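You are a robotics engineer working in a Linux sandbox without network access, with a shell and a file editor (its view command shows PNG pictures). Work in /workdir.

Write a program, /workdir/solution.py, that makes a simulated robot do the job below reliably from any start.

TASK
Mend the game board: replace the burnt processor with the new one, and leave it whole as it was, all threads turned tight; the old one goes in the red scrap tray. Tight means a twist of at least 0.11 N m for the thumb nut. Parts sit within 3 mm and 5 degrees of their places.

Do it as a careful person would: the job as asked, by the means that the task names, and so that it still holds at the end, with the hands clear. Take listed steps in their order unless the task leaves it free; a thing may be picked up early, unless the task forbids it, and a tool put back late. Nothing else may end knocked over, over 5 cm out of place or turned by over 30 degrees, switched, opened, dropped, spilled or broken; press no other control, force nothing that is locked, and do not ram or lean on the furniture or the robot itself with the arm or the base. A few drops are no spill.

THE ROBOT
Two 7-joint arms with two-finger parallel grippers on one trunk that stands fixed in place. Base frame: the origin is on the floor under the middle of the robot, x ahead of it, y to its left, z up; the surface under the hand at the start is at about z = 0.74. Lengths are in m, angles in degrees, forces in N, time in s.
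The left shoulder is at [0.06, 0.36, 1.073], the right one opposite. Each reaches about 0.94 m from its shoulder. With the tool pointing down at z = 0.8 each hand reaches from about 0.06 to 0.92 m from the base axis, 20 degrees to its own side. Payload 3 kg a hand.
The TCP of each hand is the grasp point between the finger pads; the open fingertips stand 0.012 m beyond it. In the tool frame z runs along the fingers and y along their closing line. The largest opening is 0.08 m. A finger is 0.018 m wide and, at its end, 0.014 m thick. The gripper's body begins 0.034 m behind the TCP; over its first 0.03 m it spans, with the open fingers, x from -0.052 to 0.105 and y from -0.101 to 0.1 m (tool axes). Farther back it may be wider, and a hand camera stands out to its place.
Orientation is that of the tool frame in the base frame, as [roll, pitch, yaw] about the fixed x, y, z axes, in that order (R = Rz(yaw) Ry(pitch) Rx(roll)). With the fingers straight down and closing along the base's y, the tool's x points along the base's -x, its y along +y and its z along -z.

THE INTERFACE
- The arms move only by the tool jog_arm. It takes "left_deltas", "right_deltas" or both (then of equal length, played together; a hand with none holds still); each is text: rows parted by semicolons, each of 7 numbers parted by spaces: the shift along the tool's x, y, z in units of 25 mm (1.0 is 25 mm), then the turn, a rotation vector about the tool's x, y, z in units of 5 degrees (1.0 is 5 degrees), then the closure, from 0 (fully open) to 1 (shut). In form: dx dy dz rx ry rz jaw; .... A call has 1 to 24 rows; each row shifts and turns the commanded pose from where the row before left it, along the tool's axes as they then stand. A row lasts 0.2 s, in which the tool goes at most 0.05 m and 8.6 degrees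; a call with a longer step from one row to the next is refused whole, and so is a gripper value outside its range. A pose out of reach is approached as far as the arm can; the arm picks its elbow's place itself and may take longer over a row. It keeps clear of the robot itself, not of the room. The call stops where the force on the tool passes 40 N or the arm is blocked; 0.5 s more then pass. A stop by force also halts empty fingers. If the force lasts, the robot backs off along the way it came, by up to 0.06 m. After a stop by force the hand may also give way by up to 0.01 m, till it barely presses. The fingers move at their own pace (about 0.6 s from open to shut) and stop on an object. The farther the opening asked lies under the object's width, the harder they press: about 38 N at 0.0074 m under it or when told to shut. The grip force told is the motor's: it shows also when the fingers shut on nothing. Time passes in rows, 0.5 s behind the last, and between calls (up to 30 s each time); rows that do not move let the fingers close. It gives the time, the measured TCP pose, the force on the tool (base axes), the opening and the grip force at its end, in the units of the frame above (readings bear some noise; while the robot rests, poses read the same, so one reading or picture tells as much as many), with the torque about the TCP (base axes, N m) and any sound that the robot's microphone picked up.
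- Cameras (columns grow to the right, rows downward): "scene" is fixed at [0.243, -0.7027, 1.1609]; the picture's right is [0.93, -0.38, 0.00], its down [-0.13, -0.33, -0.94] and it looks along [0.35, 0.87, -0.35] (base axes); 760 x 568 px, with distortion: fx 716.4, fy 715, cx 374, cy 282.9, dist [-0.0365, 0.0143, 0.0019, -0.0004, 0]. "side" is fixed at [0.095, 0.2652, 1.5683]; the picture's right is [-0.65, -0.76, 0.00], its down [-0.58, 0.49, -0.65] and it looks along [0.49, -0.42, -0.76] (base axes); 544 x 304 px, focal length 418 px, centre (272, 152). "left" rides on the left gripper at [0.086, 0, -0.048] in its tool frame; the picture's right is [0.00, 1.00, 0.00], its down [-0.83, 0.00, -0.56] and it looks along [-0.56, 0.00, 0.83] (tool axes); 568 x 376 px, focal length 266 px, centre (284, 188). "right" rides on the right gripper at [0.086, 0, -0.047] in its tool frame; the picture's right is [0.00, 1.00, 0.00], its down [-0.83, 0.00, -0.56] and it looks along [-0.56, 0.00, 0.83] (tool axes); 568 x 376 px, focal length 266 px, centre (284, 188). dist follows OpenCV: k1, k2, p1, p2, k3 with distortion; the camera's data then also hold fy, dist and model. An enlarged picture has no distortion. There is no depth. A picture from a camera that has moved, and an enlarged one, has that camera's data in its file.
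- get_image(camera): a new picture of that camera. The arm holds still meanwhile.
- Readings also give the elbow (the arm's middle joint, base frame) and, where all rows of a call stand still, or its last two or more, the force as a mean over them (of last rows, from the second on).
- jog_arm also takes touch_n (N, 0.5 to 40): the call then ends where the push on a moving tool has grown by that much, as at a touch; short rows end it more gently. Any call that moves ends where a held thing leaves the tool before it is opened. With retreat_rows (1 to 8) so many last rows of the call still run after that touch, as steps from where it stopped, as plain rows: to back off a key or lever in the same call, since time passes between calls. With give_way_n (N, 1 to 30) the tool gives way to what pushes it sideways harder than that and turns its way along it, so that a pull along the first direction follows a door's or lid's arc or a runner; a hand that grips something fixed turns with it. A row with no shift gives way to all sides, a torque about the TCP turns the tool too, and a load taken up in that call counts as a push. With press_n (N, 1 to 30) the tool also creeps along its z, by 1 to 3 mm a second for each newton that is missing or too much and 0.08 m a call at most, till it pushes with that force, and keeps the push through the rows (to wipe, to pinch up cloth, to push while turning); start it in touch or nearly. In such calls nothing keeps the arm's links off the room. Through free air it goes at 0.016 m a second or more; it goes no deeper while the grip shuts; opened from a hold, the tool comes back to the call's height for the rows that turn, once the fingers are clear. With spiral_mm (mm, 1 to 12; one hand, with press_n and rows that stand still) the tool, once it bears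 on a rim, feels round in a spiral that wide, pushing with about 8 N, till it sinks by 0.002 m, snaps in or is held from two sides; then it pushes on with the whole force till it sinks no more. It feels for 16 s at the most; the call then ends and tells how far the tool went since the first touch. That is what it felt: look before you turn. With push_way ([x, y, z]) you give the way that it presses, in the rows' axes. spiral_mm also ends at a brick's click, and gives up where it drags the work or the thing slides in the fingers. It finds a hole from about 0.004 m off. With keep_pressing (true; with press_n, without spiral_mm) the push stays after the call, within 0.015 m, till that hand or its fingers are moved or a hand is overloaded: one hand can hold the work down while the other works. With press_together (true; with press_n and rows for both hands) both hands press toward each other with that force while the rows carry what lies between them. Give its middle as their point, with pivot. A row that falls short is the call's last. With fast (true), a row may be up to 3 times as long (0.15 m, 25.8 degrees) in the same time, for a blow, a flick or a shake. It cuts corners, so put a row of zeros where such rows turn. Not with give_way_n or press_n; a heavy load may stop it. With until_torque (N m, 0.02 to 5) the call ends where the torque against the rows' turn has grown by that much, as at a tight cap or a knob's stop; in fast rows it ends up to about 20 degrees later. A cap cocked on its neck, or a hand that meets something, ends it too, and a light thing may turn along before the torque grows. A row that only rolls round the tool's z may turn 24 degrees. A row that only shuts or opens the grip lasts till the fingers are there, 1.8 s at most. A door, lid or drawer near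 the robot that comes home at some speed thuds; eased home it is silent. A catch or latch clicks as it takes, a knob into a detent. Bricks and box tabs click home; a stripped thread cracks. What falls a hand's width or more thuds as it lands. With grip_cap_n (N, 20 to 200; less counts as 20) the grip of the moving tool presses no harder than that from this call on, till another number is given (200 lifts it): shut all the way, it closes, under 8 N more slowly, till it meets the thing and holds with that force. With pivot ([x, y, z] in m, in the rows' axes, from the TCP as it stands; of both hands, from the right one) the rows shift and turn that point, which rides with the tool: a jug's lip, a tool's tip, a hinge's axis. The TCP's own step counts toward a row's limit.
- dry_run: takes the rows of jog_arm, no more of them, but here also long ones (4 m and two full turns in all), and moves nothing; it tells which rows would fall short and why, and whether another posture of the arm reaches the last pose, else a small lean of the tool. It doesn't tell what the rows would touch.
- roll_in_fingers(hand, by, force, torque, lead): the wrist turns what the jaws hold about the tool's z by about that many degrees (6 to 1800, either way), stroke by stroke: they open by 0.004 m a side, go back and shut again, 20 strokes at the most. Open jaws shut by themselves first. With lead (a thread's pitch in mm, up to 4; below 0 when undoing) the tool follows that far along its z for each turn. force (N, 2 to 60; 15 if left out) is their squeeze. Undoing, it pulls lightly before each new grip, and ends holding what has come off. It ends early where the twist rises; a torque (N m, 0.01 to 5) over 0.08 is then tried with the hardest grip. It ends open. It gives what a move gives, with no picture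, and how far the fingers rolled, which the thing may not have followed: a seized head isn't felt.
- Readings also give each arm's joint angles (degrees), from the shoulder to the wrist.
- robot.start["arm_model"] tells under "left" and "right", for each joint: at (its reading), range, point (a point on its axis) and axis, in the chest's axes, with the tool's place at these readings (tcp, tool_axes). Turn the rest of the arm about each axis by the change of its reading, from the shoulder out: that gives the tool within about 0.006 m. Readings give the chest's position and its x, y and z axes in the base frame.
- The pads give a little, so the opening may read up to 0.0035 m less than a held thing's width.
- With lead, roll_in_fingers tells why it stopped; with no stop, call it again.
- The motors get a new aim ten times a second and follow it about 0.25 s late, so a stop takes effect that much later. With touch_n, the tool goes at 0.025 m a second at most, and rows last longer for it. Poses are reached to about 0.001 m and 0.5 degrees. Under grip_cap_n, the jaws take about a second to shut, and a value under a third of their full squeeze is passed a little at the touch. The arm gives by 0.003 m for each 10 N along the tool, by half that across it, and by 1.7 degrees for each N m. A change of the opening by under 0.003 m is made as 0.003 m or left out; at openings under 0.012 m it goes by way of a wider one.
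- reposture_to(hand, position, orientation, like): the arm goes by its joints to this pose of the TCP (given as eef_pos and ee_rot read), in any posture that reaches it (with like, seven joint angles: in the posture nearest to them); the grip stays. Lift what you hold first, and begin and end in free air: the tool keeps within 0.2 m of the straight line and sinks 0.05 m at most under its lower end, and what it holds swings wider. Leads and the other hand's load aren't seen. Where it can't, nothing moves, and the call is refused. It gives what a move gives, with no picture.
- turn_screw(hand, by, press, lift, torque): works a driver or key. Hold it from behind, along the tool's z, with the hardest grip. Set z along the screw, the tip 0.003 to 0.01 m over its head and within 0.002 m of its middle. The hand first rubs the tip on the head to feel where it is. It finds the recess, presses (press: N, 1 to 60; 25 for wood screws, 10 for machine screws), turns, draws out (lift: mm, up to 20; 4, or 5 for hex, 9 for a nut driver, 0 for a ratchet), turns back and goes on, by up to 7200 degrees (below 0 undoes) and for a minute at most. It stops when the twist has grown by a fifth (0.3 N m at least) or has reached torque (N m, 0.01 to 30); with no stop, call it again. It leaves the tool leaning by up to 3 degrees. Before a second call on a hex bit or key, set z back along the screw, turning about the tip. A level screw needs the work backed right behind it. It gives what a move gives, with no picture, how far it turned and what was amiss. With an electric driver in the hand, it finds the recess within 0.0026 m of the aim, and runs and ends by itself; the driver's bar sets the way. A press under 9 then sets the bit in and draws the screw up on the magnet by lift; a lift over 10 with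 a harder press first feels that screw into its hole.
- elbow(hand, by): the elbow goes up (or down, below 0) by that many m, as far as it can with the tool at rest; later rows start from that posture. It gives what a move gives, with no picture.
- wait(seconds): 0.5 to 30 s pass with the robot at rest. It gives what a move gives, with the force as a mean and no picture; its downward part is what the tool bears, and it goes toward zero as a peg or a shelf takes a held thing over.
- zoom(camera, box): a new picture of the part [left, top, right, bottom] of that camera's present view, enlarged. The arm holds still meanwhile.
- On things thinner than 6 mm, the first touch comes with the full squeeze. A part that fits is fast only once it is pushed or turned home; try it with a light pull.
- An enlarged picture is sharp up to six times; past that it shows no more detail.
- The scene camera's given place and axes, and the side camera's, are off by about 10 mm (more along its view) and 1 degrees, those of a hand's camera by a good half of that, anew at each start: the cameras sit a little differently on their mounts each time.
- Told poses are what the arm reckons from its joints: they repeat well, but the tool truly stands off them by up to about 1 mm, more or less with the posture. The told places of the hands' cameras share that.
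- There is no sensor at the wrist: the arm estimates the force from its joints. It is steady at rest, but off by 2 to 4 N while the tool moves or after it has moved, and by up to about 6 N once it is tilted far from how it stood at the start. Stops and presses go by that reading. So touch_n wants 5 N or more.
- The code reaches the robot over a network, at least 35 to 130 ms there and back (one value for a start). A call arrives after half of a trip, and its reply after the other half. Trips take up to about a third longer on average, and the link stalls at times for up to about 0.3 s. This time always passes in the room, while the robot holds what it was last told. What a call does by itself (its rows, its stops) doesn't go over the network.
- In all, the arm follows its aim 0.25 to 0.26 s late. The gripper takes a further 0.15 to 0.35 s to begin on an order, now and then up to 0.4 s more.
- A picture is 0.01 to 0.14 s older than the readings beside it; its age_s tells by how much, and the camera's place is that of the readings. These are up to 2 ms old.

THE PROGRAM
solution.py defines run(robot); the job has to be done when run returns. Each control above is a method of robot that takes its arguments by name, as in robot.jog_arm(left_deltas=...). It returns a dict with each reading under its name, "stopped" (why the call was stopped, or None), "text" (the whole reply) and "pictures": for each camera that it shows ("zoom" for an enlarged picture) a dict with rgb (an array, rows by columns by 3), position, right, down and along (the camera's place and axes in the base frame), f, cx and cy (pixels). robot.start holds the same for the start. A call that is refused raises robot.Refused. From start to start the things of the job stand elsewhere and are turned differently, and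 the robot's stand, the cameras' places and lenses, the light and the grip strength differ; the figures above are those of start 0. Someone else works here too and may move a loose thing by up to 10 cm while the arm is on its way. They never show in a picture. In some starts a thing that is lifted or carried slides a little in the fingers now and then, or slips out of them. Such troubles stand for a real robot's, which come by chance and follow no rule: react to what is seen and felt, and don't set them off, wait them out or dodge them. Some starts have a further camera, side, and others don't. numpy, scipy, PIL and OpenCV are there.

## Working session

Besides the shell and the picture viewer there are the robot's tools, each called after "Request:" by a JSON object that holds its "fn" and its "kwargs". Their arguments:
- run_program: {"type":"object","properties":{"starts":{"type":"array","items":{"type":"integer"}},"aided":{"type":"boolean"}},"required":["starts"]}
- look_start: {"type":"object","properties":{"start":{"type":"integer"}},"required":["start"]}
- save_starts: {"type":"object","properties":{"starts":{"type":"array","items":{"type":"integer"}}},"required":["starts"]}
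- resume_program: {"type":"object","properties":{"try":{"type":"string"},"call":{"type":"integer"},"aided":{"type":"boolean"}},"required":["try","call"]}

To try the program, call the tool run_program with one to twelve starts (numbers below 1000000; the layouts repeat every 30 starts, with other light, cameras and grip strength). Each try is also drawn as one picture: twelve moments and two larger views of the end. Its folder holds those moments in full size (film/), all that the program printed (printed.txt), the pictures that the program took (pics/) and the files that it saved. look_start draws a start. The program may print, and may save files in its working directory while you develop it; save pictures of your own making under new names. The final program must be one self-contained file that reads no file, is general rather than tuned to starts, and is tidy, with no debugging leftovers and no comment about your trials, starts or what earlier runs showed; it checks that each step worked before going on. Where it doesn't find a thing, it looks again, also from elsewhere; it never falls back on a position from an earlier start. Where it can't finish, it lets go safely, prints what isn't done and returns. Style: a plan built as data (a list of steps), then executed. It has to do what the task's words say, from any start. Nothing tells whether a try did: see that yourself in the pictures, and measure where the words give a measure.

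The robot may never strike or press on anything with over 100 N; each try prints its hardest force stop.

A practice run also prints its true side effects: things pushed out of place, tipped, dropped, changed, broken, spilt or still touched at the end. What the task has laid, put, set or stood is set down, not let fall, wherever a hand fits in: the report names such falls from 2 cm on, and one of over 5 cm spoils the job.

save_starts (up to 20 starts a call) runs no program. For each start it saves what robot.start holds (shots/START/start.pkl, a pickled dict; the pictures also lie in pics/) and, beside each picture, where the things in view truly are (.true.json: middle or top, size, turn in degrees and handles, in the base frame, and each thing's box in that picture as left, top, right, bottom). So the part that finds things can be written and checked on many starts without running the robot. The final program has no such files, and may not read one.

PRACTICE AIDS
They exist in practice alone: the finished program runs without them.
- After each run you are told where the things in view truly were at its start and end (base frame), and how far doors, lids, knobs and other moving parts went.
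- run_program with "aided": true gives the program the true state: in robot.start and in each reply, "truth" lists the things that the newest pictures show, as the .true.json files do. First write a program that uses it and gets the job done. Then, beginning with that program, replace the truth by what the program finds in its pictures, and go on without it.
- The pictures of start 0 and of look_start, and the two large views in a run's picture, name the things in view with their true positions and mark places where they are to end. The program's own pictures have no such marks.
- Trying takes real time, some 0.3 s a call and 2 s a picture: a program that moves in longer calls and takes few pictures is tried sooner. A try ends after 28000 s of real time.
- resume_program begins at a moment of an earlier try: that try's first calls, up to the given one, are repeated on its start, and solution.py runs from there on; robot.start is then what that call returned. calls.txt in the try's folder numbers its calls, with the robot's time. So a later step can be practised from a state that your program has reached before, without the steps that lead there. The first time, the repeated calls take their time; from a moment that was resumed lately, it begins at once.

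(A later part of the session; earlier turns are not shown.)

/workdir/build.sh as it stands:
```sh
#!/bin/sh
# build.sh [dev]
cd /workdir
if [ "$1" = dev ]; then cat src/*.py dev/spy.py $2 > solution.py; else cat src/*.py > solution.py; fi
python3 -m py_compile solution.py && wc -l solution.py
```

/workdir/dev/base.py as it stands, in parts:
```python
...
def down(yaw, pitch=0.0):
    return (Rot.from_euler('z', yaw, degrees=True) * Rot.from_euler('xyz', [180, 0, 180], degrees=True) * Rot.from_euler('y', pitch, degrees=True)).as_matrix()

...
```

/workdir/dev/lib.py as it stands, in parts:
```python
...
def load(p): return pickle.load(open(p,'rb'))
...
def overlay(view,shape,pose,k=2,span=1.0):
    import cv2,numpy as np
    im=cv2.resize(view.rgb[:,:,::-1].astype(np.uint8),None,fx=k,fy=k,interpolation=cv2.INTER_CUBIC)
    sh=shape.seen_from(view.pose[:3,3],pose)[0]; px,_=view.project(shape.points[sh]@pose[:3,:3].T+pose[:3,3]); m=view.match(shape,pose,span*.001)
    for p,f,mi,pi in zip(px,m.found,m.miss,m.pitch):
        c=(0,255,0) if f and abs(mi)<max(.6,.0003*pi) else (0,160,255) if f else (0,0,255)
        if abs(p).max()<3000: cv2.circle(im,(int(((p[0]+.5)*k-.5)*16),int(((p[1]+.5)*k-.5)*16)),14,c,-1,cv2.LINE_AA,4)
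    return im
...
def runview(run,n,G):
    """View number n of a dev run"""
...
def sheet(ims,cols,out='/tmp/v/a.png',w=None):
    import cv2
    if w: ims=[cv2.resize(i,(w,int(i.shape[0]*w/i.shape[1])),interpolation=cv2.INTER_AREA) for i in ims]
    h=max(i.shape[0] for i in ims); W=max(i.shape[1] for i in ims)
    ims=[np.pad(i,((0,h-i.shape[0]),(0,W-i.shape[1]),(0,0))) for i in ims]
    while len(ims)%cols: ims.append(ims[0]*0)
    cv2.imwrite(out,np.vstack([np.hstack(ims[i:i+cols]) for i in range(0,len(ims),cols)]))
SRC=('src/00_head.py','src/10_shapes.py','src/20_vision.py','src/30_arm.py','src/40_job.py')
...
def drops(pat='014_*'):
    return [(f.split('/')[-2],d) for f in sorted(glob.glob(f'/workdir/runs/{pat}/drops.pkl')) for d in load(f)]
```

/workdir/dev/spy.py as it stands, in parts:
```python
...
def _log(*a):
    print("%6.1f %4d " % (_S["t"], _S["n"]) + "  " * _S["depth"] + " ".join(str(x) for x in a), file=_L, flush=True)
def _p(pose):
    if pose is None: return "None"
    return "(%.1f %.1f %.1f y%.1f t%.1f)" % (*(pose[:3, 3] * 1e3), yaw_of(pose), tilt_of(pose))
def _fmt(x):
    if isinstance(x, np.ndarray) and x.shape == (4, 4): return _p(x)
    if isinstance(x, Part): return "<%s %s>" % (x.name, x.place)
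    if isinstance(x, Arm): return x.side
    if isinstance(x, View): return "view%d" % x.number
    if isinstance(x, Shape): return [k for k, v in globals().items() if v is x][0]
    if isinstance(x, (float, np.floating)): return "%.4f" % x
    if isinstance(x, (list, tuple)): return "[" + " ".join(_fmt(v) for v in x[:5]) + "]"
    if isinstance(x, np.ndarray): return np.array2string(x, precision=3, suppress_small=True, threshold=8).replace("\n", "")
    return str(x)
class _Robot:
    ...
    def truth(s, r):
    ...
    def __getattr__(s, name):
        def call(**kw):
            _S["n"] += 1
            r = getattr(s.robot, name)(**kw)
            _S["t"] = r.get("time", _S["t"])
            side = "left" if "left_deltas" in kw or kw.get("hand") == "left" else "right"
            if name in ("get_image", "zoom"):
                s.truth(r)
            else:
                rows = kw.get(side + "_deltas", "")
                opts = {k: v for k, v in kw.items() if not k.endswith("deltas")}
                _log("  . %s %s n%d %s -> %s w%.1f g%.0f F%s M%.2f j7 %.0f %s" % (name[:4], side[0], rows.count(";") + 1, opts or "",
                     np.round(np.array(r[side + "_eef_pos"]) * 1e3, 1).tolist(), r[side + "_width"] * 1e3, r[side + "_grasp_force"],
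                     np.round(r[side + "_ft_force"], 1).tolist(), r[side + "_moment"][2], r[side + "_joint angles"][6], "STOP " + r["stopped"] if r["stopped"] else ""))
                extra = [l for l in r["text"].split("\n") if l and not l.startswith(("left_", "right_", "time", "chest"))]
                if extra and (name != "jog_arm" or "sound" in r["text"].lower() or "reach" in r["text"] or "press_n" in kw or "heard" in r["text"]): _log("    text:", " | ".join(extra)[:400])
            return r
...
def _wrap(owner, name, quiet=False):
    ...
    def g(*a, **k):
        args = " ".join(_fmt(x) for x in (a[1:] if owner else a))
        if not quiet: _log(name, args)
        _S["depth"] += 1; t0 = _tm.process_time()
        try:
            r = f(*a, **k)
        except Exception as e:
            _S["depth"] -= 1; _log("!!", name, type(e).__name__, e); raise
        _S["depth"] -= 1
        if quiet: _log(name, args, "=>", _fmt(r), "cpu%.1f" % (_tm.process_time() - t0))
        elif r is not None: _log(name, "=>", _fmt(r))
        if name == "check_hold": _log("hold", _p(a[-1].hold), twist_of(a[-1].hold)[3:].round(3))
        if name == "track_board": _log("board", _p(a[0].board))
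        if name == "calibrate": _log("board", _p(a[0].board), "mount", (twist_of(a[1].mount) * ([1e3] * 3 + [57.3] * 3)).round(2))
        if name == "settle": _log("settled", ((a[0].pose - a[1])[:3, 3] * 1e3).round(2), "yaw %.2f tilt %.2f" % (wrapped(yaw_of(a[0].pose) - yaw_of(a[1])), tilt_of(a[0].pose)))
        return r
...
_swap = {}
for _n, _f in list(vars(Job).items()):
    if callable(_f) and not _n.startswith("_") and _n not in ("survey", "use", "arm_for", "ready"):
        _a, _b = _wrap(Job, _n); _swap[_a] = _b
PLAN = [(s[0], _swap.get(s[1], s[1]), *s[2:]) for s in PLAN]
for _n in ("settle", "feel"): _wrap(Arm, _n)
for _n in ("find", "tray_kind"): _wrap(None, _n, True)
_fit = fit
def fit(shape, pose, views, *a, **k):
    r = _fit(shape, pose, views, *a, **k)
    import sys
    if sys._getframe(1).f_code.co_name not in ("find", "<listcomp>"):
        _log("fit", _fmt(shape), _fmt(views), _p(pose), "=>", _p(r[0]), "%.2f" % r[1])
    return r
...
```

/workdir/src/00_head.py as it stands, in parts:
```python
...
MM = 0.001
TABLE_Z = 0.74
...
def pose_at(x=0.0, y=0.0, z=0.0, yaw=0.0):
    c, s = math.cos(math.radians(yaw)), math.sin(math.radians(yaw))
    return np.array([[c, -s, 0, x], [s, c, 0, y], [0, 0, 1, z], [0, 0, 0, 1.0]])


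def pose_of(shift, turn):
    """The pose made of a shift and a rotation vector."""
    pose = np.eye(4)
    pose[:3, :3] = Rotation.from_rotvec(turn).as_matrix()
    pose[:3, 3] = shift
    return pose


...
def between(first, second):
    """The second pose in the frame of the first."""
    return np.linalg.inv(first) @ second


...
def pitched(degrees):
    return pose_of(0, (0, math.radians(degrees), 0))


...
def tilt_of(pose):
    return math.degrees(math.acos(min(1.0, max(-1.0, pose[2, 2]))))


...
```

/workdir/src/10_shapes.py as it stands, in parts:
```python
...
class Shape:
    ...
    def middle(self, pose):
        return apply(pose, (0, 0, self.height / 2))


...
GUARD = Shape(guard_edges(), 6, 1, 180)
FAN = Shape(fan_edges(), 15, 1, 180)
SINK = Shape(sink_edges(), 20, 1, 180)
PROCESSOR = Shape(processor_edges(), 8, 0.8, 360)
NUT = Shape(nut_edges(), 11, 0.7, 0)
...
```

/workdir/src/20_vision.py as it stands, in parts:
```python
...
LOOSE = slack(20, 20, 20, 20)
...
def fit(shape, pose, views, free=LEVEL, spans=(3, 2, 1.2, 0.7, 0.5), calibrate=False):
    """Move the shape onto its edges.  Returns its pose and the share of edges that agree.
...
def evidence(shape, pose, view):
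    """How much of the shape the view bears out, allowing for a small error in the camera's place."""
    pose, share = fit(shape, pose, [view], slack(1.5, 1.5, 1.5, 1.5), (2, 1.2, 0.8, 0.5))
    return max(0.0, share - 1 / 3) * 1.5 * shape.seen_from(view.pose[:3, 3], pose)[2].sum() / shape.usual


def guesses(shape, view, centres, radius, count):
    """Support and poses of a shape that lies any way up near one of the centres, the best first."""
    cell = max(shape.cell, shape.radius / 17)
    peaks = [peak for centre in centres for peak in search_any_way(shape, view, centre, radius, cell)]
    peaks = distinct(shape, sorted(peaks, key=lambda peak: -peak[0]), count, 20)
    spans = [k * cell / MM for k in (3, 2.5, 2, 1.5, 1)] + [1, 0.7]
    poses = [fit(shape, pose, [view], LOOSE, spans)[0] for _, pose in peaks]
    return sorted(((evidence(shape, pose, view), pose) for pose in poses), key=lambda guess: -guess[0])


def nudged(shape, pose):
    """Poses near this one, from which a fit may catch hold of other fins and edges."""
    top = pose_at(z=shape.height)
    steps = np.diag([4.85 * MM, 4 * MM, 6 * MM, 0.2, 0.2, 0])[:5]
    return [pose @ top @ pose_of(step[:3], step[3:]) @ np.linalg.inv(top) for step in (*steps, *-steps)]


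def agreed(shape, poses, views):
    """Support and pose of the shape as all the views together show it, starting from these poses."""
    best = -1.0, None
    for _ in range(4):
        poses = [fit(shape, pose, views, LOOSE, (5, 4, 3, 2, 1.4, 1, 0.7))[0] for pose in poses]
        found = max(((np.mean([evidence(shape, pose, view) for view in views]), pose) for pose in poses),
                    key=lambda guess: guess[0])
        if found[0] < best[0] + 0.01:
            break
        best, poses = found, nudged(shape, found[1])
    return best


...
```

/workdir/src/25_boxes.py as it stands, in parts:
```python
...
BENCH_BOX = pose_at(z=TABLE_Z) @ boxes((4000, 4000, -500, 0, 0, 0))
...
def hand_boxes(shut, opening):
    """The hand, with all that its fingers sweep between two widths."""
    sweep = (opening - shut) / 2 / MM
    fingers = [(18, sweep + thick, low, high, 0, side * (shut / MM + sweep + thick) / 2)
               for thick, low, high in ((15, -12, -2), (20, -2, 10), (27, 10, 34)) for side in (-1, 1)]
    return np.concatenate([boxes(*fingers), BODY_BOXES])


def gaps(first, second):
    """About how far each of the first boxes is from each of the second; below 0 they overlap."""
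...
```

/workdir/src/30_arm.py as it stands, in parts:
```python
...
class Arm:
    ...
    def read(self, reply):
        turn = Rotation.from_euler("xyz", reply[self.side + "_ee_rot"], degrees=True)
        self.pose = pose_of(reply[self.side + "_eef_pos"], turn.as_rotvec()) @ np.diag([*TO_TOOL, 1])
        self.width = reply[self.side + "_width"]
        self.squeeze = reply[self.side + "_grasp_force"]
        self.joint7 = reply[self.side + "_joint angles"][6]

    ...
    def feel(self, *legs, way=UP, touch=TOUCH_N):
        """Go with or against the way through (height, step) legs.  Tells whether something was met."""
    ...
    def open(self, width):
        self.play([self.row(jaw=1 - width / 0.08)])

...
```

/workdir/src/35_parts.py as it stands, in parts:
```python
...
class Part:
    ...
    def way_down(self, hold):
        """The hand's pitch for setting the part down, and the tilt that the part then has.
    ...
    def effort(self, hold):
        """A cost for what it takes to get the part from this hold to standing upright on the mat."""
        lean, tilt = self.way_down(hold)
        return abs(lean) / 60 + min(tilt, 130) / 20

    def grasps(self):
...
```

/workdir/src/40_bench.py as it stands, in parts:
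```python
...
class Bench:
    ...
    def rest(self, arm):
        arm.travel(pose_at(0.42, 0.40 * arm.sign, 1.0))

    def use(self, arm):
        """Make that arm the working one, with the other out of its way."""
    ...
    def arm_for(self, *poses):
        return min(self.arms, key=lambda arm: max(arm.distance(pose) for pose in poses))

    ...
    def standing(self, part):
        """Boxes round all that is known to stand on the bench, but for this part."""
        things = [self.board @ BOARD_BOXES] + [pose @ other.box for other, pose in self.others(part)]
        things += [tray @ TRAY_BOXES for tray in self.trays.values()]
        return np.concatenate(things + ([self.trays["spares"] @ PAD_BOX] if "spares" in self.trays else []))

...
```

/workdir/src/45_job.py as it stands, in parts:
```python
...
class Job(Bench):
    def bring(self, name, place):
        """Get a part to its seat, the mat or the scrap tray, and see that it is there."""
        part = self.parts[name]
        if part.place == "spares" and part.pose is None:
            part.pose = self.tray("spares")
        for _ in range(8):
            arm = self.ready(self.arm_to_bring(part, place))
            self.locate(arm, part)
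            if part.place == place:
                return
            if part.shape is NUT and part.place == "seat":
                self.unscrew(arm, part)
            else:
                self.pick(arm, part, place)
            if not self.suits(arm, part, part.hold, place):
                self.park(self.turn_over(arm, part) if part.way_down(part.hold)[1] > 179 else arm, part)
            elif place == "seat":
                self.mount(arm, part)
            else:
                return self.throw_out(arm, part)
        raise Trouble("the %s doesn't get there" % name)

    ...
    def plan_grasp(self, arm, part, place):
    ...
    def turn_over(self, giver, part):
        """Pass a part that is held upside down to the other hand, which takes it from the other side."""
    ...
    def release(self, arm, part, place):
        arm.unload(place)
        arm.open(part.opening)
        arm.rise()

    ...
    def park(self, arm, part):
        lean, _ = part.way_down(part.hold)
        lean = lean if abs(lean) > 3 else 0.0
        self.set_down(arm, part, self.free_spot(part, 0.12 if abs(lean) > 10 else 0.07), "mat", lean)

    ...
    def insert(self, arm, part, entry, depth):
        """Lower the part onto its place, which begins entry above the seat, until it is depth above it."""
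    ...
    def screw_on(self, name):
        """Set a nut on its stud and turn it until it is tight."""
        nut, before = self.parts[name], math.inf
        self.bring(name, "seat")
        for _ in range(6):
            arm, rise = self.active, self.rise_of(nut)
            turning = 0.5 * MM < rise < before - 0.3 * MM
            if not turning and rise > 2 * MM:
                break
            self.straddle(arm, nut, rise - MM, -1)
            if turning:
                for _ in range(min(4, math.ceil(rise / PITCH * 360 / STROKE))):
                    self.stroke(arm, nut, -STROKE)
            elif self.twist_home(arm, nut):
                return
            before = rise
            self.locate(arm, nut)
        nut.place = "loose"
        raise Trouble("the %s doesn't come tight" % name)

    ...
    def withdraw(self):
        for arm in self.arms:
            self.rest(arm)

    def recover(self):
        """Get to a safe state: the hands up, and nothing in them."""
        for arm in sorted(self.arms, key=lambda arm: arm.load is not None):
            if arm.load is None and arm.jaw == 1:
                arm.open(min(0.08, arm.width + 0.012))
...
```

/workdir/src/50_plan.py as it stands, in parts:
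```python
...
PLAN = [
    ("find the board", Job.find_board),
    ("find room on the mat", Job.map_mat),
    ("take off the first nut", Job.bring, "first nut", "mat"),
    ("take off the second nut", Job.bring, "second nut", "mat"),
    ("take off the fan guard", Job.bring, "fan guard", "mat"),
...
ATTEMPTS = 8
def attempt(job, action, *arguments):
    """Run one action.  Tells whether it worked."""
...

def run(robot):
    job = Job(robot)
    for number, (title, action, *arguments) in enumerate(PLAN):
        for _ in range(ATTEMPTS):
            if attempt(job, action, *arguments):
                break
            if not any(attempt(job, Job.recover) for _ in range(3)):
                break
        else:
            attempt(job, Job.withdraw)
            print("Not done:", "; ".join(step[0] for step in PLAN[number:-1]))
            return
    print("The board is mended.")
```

```bash
cd /workdir && python3 - <<'E'
p='src/50_plan.py'; s=open(p).read()
a=s.index('def run(robot)')
s=s[:a]+'''def carry_out(job, action, *arguments):
    """Try a step until it works, going back to a safe state after each failure."""
    for _ in range(ATTEMPTS):
        if attempt(job, action, *arguments):
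            return True
        if not any(attempt(job, Job.recover) for _ in range(3)):
            break
    return False


def run(robot):
    job = Job(robot)
    for number, (_, action, *arguments) in enumerate(PLAN):
        if not carry_out(job, action, *arguments):
            attempt(job, Job.withdraw)
            print("Not done:", "; ".join(step[0] for step in PLAN[number:]))
            return
    print("The board is mended.")
'''
open(p,'w').write(s)
p='src/45_job.py'; s=open(p).read()
s=s.replace('''                self.park(self.turn_over(arm, part) if part.way_down(part.hold)[1] > 179 else arm, part)
''','''                upside_down = part.shape is not NUT and tilt_of(part.hold) > 177
                self.park(self.turn_over(arm, part) if upside_down else arm, part)
''')
s=s.replace('''        for arm in self.arms:
            self.rest(arm)

    def recover''','''        for arm in self.arms:
            if arm.load:
                arm.feel((TABLE_Z, 4 * MM))
                self.release(arm, arm.load, "loose")
            self.rest(arm)

    def recover''')
open(p,'w').write(s)
p='src/35_parts.py'; s=open(p).read()
s=s.replace('''        return abs(lean) / 60 + min(tilt, 130) / 20
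''','''        if tilt > 179:
            return 6 + abs(lean) / 20
        falls_back = tilt > (110 if self.shape is NUT else 92)
        return abs(lean) / 60 + min(tilt / 12, 2.5 + tilt / 60) + 5 * falls_back
''')
open(p,'w').write(s)
p='dev/spy.py'; s=open(p).read()
s=s.replace('''for _n, _f in list(vars(Job).items()):
    if callable(_f) and not _n.startswith("_") and _n not in ("survey", "use", "arm_for", "ready"):
        _a, _b = _wrap(Job, _n); _swap[_a] = _b''','''for _c in (Bench, Job):
  for _n, _f in list(vars(_c).items()):
    if callable(_f) and not _n.startswith("_") and _n not in ("survey", "use", "arm_for", "ready", "leads", "others", "standing", "goal", "suits", "tray", "arm_to_bring"):
        _a, _b = _wrap(_c, _n, _n in ("choose", "rise_of", "free_spot")); _swap[_a] = _b''')
s=s.replace('for _n in ("find", "tray_kind"): _wrap(None, _n, True)','for _n in ("find", "tray_kind", "guesses", "agreed"): _wrap(None, _n, True)')
s=s.replace('''    if sys._getframe(1).f_code.co_name not in ("find", "<listcomp>"):''','''    if sys._getframe(1).f_code.co_name not in ("find", "<listcomp>", "evidence", "guesses", "agreed"):''')
s=s.replace('''            if name in ("get_image", "zoom"):
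                s.truth(r)''','''            if name in ("get_image", "zoom"):
                s.truth(r)
            elif name == "dry_run":
                _log("  . dry", r["text"][:150])''')
s=s.replace('''for v in x[:5]) + "]"''','''for v in x[:3]) + "]"''')
s=s.replace('''        if name == "track_board":''','''        if name == "locate": _log("located", _fmt(a[2]), _p(a[2].pose))
        if name in ("pick", "turn_over"): _log("hold", _p(a[2].hold))
        if name == "map_mat": _log("free", len(a[0].free[0]))
        if name == "track_board":''')
s=s.replace('''_log(name, args, "=>", _fmt(r), "cpu''','''_log(name, args[:90], "=>", _fmt(r), "cpu''')
open(p,'w').write(s)
E
./build.sh dev && python3 -c "import solution" && rm -f log.txt; python3 -m pyflakes solution.py 2>/dev/null | head
cd dev; cat > t36.py <<'E'
# planner offline on the drop data
from lib import *
use('src/00_head.py','src/10_shapes.py','src/20_vision.py','src/25_boxes.py','src/30_arm.py','src/35_parts.py','src/40_bench.py','src/45_job.py')
import os
D=drops()
if not os.path.exists('poses.pkl'):
    SH={'nut':NUT,'guard':GUARD,'fan':FAN,'sink':SINK,'processor':PROCESSOR}; P=[]
    for i,(run,d) in enumerate(D):
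        shape=SH[d['name'].split()[-1]]; c=np.array(d['t']['centre']); vs=[runview(run,z,globals()) for w,z in d['views']]
        s,p=agreed(shape,[p for v in vs for _,p in guesses(shape,v,[c+[.002,-.002,.004]],.012+.2*shape.radius,12)[:3]],vs); P.append((s,p))
    pickle.dump(P,open('poses.pkl','wb'))
P=load('poses.pkl'); start=load(glob.glob('../shots/0/start.pkl')[0])
class R: 
    start=start
    def dry_run(s,**k): return dict(text='every row is in reach')
for i,((run,d),(s,p)) in enumerate(zip(D,P)):
    job=Job(R()); job.board=d['board']; job.trays={'scrap':pose_at(.55,.3,.74)}
    for n,q in job.parts.items():
        if n==d['name']: break
        q.place='mat'
    part=job.parts[d['name']]; part.pose,part.place=p,'loose'; arm=job.arm_for(p); t0=time.time()
    g,o=job.plan_grasp(arm,part,'scrap' if 'burnt' in part.name else 'mat'); hold=between(g,p)
    G=gaps(np.concatenate([g@hand_boxes(part.width,o)]),np.concatenate([job.standing(part),BENCH_BOX]))
    e=np.linalg.norm(part.shape.middle(p)-d['t']['centre'])*1e3
    print(i,part.name[-9:],'s%.2f e%.1f t%d/%.0f'%(s,e,d['t']['tilt'],tilt_of(p)),'| lean %.0f'%tilt_of(g),'o%.0f'%(o*1e3),'mid',(part.shape.middle(hold)*1e3).round()[[0,2]],'down %.0f->%.0f'%part.way_down(hold),'gap %.1f'%(G.min()*1e3),'%.1fs'%(time.time()-t0))
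E
time python3 t36.py
```

```text
1742 solution.py
0 first nut s0.99 e0.9 t0/0 | lean 6 o28 mid [  0. -11.] down 6->0 gap 2.1 0.8s
1 econd nut s0.65 e1.0 t0/0 | lean 6 o28 mid [ -0. -13.] down 6->0 gap 2.5 1.4s
2 fan guard s0.75 e0.7 t166/166 | lean 14 o57 mid [-21. -11.] down 0->180 gap 0.7 0.9s
3 fan s0.84 e0.8 t30/30 | lean 30 o64 mid [22. -9.] down 0->0 gap 7.3 0.1s
4 heat sink s0.43 e0.9 t176/176 | lean 4 o64 mid [-0. -9.] down 0->180 gap 4.0 0.0s
5 processor s0.71 e1.1 t7/6 | lean 6 o40 mid [  0. -12.] down -12->0 gap 2.3 0.1s
6 processor s0.97 e0.4 t0/1 | lean 1 o40 mid [  0. -12.] down 0->0 gap 3.5 0.0s
7 first nut s0.96 e1.2 t0/1 | lean 1 o28 mid [-0. -8.] down 0->0 gap 2.2 0.2s
8 econd nut s0.89 e0.8 t0/1 | lean 1 o28 mid [ -0. -10.] down 0->0 gap 2.7 0.4s
9 fan guard s1.00 e0.3 t0/0 | lean 0 o64 mid [  0. -11.] down 0->0 gap 1.8 0.1s
10 fan s0.89 e0.6 t12/12 | lean 12 o64 mid [ -0. -13.] down 0->0 gap 3.1 0.1s
11 heat sink s0.41 e0.8 t176/177 | lean 3 o64 mid [ 0. -9.] down 0->180 gap 5.8 0.0s
12 first nut s1.00 e1.4 t0/0 | lean 0 o28 mid [ 0. -9.] down 0->0 gap 2.7 0.2s
13 econd nut s0.99 e1.3 t0/0 | lean 12 o28 mid [ -6. -13.] down 12->0 gap 2.3 4.5s
14 fan guard s0.71 e1.1 t175/175 | lean 3 o64 mid [21. -9.] down 6->180 gap 2.1 0.2s
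15 fan s0.44 e0.5 t90/90 | lean 6 o64 mid [-0. -8.] down -26->58 gap 17.4 0.2s
16 heat sink s0.86 e0.7 t0/0 | lean 0 o64 mid [-0. -9.] down 0->0 gap 2.2 0.0s
17 processor s0.45 e0.5 t171/175 | lean 1 o40 mid [ -0. -12.] down 6->180 gap 2.3 0.1s
18 processor s0.83 e0.3 t0/1 | lean 1 o40 mid [  0. -12.] down 0->0 gap 5.5 0.0s
19 first nut s0.97 e1.6 t0/0 | lean 0 o28 mid [ 0. -9.] down 0->0 gap 2.4 0.2s
20 econd nut s1.36 e1.6 t180/179 | lean 24 o28 mid [ -6. -11.] down 48->108 gap 3.4 1.8s
21 fan guard s0.97 e0.9 t19/19 | lean 3 o64 mid [21. -6.] down 18->0 gap 3.1 0.1s
22 fan s0.88 e1.4 t19/19 | lean 6 o64 mid [-0. -8.] down 18->0 gap 2.6 0.0s
23 heat sink s0.97 e0.9 t11/11 | lean 11 o64 mid [-0. -9.] down 0->0 gap 7.1 0.0s
24 processor s0.90 e1.6 t0/0 | lean 0 o40 mid [ -0. -12.] down 0->0 gap 4.0 0.0s
25 processor s0.83 e1.1 t27/26 | lean 12 o40 mid [ -0. -12.] down -24->0 gap 1.4 0.3s
26 first nut s0.99 e1.2 t0/0 | lean 0 o28 mid [-0. -9.] down 0->0 gap 2.3 0.2s
27 econd nut s0.93 e0.6 t0/0 | lean 0 o28 mid [ -0. -13.] down 0->0 gap 3.8 0.6s
28 fan guard s0.65 e0.8 t160/161 | lean 15 o64 mid [ -0. -11.] down 6->180 gap 3.0 0.1s
29 fan s0.87 e0.6 t20/20 | lean 8 o64 mid [-21. -12.] down 12->0 gap 3.5 0.1s
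30 heat sink s0.87 e1.3 t19/19 | lean 19 o64 mid [-0. -9.] down 0->0 gap 12.1 0.0s
31 processor s0.79 e0.8 t0/2 | lean 2 o40 mid [ 10. -12.] down 0->0 gap 1.2 1.1s
32 processor s0.89 e0.7 t0/1 | lean 1 o40 mid [ -0. -12.] down 0->0 gap 3.4 0.0s
33 first nut s0.99 e0.8 t0/0 | lean 0 o28 mid [  0. -10.] down 0->0 gap 4.0 0.2s
34 econd nut s0.96 e1.0 t90/89 | lean 41 o28 mid [-6. -8.] down 48->0 gap 2.5 0.1s
35 fan guard s0.59 e1.2 t154/154 | lean 26 o64 mid [ -0. -11.] down 0->180 gap 2.4 0.2s
36 fan s0.90 e0.5 t2/2 | lean 2 o64 mid [-22.  -9.] down 0->0 gap 5.0 0.1s
37 heat sink s0.21 e0.7 t21/160 | lean 20 o64 mid [-22.  -9.] down 0->180 gap 4.5 0.1s
38 first nut s0.99 e1.1 t0/0 | lean 0 o28 mid [ -0. -11.] down 0->0 gap 4.0 0.2s
39 econd nut s0.85 e1.1 t90/91 | lean 49 o28 mid [-5. -9.] down 42->0 gap 2.4 0.1s
40 fan guard s0.94 e0.5 t0/0 | lean 0 o64 mid [ 22. -11.] down 0->0 gap 1.2 0.6s
41 fan s0.65 e1.0 t180/180 | lean 0 o64 mid [ 0. -8.] down 0->180 gap 4.1 0.1s
42 heat sink s0.36 e1.1 t180/180 | lean 0 o64 mid [  0. -15.] down 0->180 gap 3.6 0.1s
43 processor s0.87 e1.1 t0/1 | lean 1 o40 mid [  0. -12.] down 0->0 gap 2.8 0.0s
44 processor s0.64 e0.8 t180/179 | lean 1 o40 mid [ -0. -12.] down 0->180 gap 4.0 0.0s
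45 first nut s1.27 e0.7 t180/180 | lean 24 o28 mid [ -5. -11.] down 48->108 gap 3.6 1.9s
46 econd nut s1.14 e0.8 t180/180 | lean 24 o28 mid [ -6. -11.] down 48->108 gap 3.6 1.7s
47 fan guard s0.93 e0.6 t0/0 | lean 0 o64 mid [ 22. -11.] down 0->0 gap 1.3 0.4s
48 fan s0.95 e0.2 t13/13 | lean 13 o64 mid [ 0. -9.] down 0->0 gap 2.1 0.1s
49 heat sink s0.40 e0.2 t170/170 | lean 10 o64 mid [22. -9.] down 0->180 gap 6.9 0.1s
50 processor s0.91 e0.5 t0/1 | lean 13 o40 mid [ -0. -12.] down -12->0 gap 1.7 0.3s
51 processor s0.60 e1.0 t178/178 | lean 13 o34 mid [ 10. -13.] down -12->180 gap 0.6 0.9s
52 first nut s0.81 e0.9 t39/39 | lean 3 o28 mid [-0. -9.] down 36->0 gap 3.3 0.2s
53 econd nut s0.64 e0.3 t90/89 | lean 5 o24 mid [-6. -8.] down -26->58 gap -0.3 3.5s
54 fan guard s1.00 e0.6 t0/0 | lean 0 o64 mid [ -0. -11.] down 0->0 gap 2.2 0.0s
55 fan s0.47 e0.7 t90/90 | lean 42 o64 mid [-16. -20.] down 48->0 gap 7.9 0.0s
56 heat sink s0.99 e0.2 t0/0 | lean 0 o64 mid [ 0. -9.] down 0->0 gap 2.7 0.0s
57 processor s0.59 e0.5 t180/180 | lean 6 o40 mid [ -0. -12.] down -6->180 gap 3.1 0.0s
58 processor s0.59 e0.7 t180/180 | lean 0 o40 mid [ -0. -12.] down 0->180 gap 4.3 0.0s
59 first nut s0.99 e1.1 t0/1 | lean 1 o28 mid [-0. -9.] down 0->0 gap 2.3 0.2s
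60 econd nut s0.72 e1.1 t90/89 | lean 35 o28 mid [ -5. -10.] down 48->6 gap 1.7 0.3s
61 fan guard s0.86 e0.5 t0/0 | lean 0 o64 mid [ 22. -11.] down 0->0 gap 1.6 0.5s
62 fan s0.11 e5.5 t0/121 | lean 43 o64 mid [  9. -24.] down -26->52 gap 1.8 0.1s
63 heat sink s0.35 e1.0 t172/172 | lean 8 o64 mid [ 0. -9.] down 0->180 gap 6.1 0.1s
64 processor s0.86 e0.5 t0/1 | lean 1 o40 mid [-10. -12.] down 0->0 gap 1.3 0.7s
65 processor s0.89 e0.7 t0/1 | lean 1 o40 mid [ -0. -12.] down 0->0 gap 2.9 0.0s
66 first nut s0.66 e1.4 t0/0 | lean 6 o28 mid [ -0. -11.] down -6->0 gap 3.0 0.4s
67 econd nut s0.87 e0.9 t0/0 | lean 0 o28 mid [ -0. -11.] down 0->0 gap 3.2 0.3s
68 fan guard s0.75 e1.2 t180/180 | lean 0 o64 mid [ -0. -11.] down 0->180 gap 2.5 0.1s
69 fan s0.95 e1.4 t0/0 | lean 0 o64 mid [ 0. -9.] down 0->0 gap 10.6 0.0s
70 heat sink s1.00 e0.6 t0/0 | lean 0 o64 mid [-0. -9.] down 0->0 gap 28.4 0.0s
71 processor s0.88 e1.1 t0/1 | lean 1 o40 mid [ -0. -12.] down 0->0 gap 3.0 0.0s
72 processor s0.90 e0.8 t0/1 | lean 13 o40 mid [ 10. -11.] down 12->0 gap -0.6 1.1s
73 first nut s0.95 e1.0 t0/0 | lean 0 o28 mid [ 6. -9.] down 0->0 gap 2.3 0.5s
74 econd nut s0.65 e0.5 t90/90 | lean 24 o28 mid [ 0. -9.] down 48->18 gap 2.5 0.3s
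75 fan guard s0.78 e0.7 t162/163 | lean 7 o64 mid [21. -7.] down 12->180 gap 2.8 0.2s
76 fan s0.89 e0.3 t19/19 | lean 25 o64 mid [ 0. -8.] down -6->0 gap 2.3 0.1s
77 heat sink s0.91 e0.4 t21/21 | lean 21 o64 mid [ 0. -9.] down 0->0 gap 4.8 0.0s
78 processor s0.88 e0.8 t6/5 | lean 1 o40 mid [ -0. -12.] down 6->0 gap 3.2 0.0s
79 processor s0.86 e0.8 t0/1 | lean 1 o40 mid [ -0. -12.] down 0->0 gap 4.0 0.0s
real	4m22.519s
user	4m22.245s
sys	0m0.324s
```

```bash
cd /workdir && sed -i 's|    cell = max(shape.cell, shape.radius / 17)|    cell = max(shape.cell, min(shape.radius / 17, radius / 13))|' src/20_vision.py && cd dev && cat > t37.py <<'E'
from lib import *
use(*SRC[:3])
D=drops(); SH={'nut':NUT,'guard':GUARD,'fan':FAN,'sink':SINK,'processor':PROCESSOR}; ims=[]
for i in map(int,sys.argv[1].split(',')):
  run,d=D[i]; shape=SH[d['name'].split()[-1]]; c=np.array(d['t']['centre']); vs=[runview(run,z,globals()) for w,z in d['views']]
  for off in ([.002,-.002,.004],[-.003,0,-.005],[0,0,0]):
    G=[guesses(shape,v,[c+off],.012+.2*shape.radius,12)[:3] for v in vs]
    s,p=agreed(shape,[p for g in G for _,p in g],vs)
    print(i,d['t']['tilt'],'s%.2f t%.0f e%.1f'%(s,tilt_of(p),np.linalg.norm(shape.middle(p)-c)*1e3),[('%.2f t%.0f'%(g[0][0],tilt_of(g[0][1]))) for g in G])
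  ims+=[overlay(v,shape,p,1) for v in vs]
sheet(ims,3,w=480)
E
python3 t37.py 37,62
```

```text
37 21 s0.21 t160 e0.6 ['0.35 t7', '0.18 t25', '0.25 t24']
37 21 s0.97 t20 e0.8 ['0.37 t7', '0.90 t20', '0.84 t21']
37 21 s0.62 t20 e6.0 ['0.35 t6', '0.27 t7', '0.20 t154']
62 0 s0.04 t130 e12.7 ['0.10 t93', '0.15 t112', '0.09 t90']
62 0 s0.09 t121 e12.0 ['0.19 t120', '0.12 t110', '0.19 t93']
62 0 s0.07 t123 e9.4 ['0.13 t91', '0.12 t133', '0.15 t123']
```

View /tmp/v/a.png

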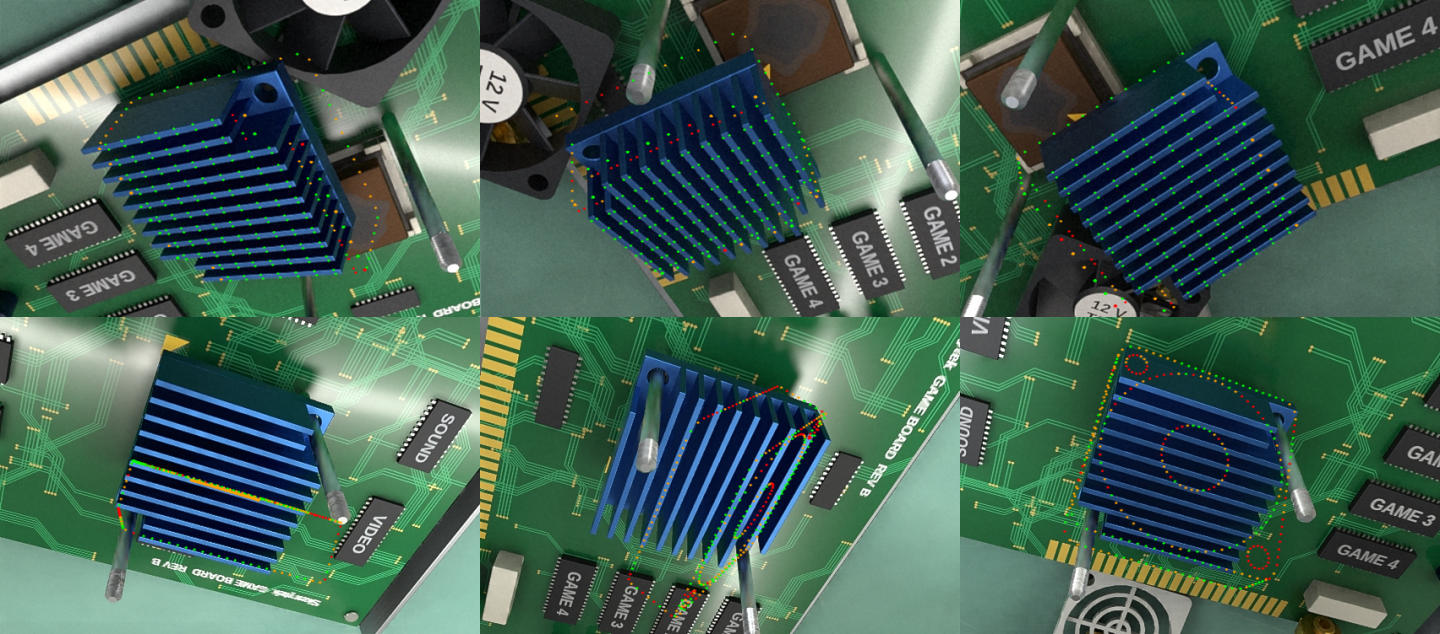

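```bash
cd /workdir/dev && cat > t38.py <<'E'
from lib import *
use(*SRC[:3])
import os
D=drops(); shape=SINK; I=[i for i,(r,d) in enumerate(D) if 'sink' in d['name']]
V={i:[runview(D[i][0],z,globals()) for w,z in D[i][1]['views']] for i in I}
if not os.path.exists('g38.pkl'):
    G={}
    for i in I:
        c=np.array(D[i][1]['t']['centre'])
        for seed in range(3):
            rng=np.random.default_rng(seed+10*i); off=[*rng.uniform(-.005,.005,2),rng.uniform(-.009,.009)]
            G[i,seed]=[guesses(shape,v,[c+off],.012+.2*shape.radius,12) for v in V[i]]
    pickle.dump(G,open('g38.pkl','wb'))
G=load('g38.pkl')
def agreed2(shape,poses,views,spansets,steps):
    best=-1,None; sets=[(5,4,3,2,1.4,1,.7)]
    top=pose_at(z=shape.height)
    for _ in range(5):
        poses=[fit(shape,p,views,LOOSE,sp)[0] for p in poses for sp in sets]
        f=max(((np.mean([evidence(shape,p,v) for v in views]),p) for p in poses),key=lambda g:g[0])
        if f[0]<best[0]+.01: break
        best=f; sets=spansets
        poses=[f[1]@top@pose_of(s[:3],s[3:])@np.linalg.inv(top) for s in (*steps,*-steps)]
    return best
S1=np.diag([4.85*MM,4*MM,6*MM,.2,.2,0])[:5]
S2=np.vstack([S1,[[4.85*MM,4*MM,0,0,0,0],[4.85*MM,-4*MM,0,0,0,0]]])
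for name,sp,st in [('tight',[(2,2,1.4,1,.7)],S1),('tight+diag',[(2,2,1.4,1,.7)],S2),('wide',[(5,4,3,2,1.4,1,.7)],S1)][int(sys.argv[1])::2]:
    t0=time.time(); out=[]
    for (i,seed),g in G.items():
        s,p=agreed2(shape,[p for x in g for _,p in x[:3]],V[i],sp,st); t=D[i][1]['t']
        e=np.linalg.norm(shape.middle(p)-t['centre'])*1e3
        if e>2 or abs(tilt_of(p)-t['tilt'])>5: out.append('%d/%d s%.2f t%d/%.0f e%.1f'%(i,seed,s,t['tilt'],tilt_of(p),e))
    print(name,'%.0fs'%(time.time()-t0),out)
E
python3 t38.py 1; python3 t38.py 0
```

```text
tight+diag 28s []
tight 23s []
wide 26s []
```

```bash
cd /workdir/dev && cat >> t38.py <<'E'
E
python3 - <<'E'
src=open('/workdir/dev/t38.py').read().split("for name,sp,st in")[0]
import sys; sys.path.insert(0,'/workdir/dev')
exec(src)
i=37; c=np.array(D[i][1]['t']['centre'])
for off in ([.002,-.002,.004],[0,0,0],[0,.003,.007],[.004,0,-.003]):
    g=[guesses(shape,v,[c+off],.012+.2*shape.radius,12) for v in V[i]]
    for k in (3,5):
      out=[]
      for name,sp,st in [('tight',[(2,2,1.4,1,.7)],S1),('tight+diag',[(2,2,1.4,1,.7)],S2),('wide',[(5,4,3,2,1.4,1,.7)],S1),('both',[(5,4,3,2,1.4,1,.7),(2,2,1.4,1,.7)],S2)]:
        s,p=agreed2(shape,[p for x in g for _,p in x[:k]],V[i],sp,st)
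        out.append('%s s%.2f t%.0f e%.1f'%(name,s,tilt_of(p),np.linalg.norm(shape.middle(p)-c)*1e3))
      print(k,out)
E
```

```text
3 ['tight s0.21 t160 e0.6', 'tight+diag s0.21 t160 e0.6', 'wide s0.21 t160 e0.6', 'both s0.21 t160 e0.6']
5 ['tight s0.21 t160 e0.6', 'tight+diag s0.21 t160 e0.6', 'wide s0.21 t160 e0.6', 'both s0.21 t160 e0.6']
3 ['tight s0.57 t21 e8.5', 'tight+diag s0.57 t21 e8.5', 'wide s0.97 t20 e0.8', 'both s0.97 t20 e0.8']
5 ['tight s0.57 t21 e8.5', 'tight+diag s0.57 t21 e8.5', 'wide s0.97 t20 e0.8', 'both s0.97 t20 e0.8']
3 ['tight s0.21 t160 e0.6', 'tight+diag s0.21 t160 e0.6', 'wide s0.21 t160 e0.6', 'both s0.21 t160 e0.6']
5 ['tight s0.21 t160 e0.6', 'tight+diag s0.21 t160 e0.6', 'wide s0.21 t160 e0.6', 'both s0.21 t160 e0.6']
3 ['tight s0.97 t20 e0.7', 'tight+diag s0.97 t20 e0.7', 'wide s0.97 t20 e0.8', 'both s0.97 t20 e0.7']
5 ['tight s0.97 t20 e0.7', 'tight+diag s0.97 t20 e0.7', 'wide s0.97 t20 e0.8', 'both s0.97 t20 e0.7']
```

```bash
cd /workdir && python3 - <<'E'
p='src/20_vision.py'; s=open(p).read()
a=s.index('def nudged('); b=s.index('def agreed(')
s=s[:a]+'''def look_alikes(shape, pose):
    """Poses that are easily mistaken for this one: a fin or an edge further on, turned, or upside down."""
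    steps = np.diag([4.85 * MM, 4 * MM, 6 * MM, 0.2, 0.2, 0])[:5]
    changes = [(shape.height, pose_of(step[:3], step[3:])) for step in (*steps, *-steps)]
    changes += [(shape.height / 2, pose_at(yaw=yaw) @ pitched(flip))
                for yaw in range(0, shape.period or 1, 90) for flip in (0, 180)]
    return [pose @ pose_at(z=z) @ change @ pose_at(z=-z) for z, change in changes]


'''+s[b:]
s=s.replace('''    for _ in range(4):
        poses = [fit(shape, pose, views, LOOSE, (5''','''    for _ in range(6):
        poses = [fit(shape, pose, views, LOOSE, (5''').replace('nudged(shape, found[1])','look_alikes(shape, found[1])')
open(p,'w').write(s)
E
cd dev; sed -i 's/for off in (.*):/for off in ([.002,-.002,.004],[0,.003,.007],[0,0,0]):/' t37.py; python3 t37.py 37,42,11; cd ..; ./build.sh dev
```

```text
37 21 s0.97 t20 e0.8 ['0.35 t7', '0.18 t25', '0.25 t24']
37 21 s0.97 t20 e0.8 ['0.34 t8', '0.07 t65', '0.10 t96']
37 21 s0.97 t20 e0.8 ['0.35 t6', '0.27 t7', '0.20 t154']
42 180 s0.36 t180 e1.0 ['0.42 t179', '0.39 t179', '0.17 t153']
42 180 s0.36 t180 e1.0 ['0.41 t179', '0.39 t179', '0.10 t153']
42 180 s0.36 t180 e1.1 ['0.42 t179', '0.39 t179', '0.13 t159']
11 176 s0.41 t177 e0.8 ['0.41 t176', '0.43 t176', '0.39 t175']
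11 176 s0.41 t177 e0.8 ['0.41 t176', '0.43 t176', '0.38 t176']
11 176 s0.41 t177 e0.8 ['0.41 t176', '0.43 t176', '0.39 t175']
1744 solution.py
```

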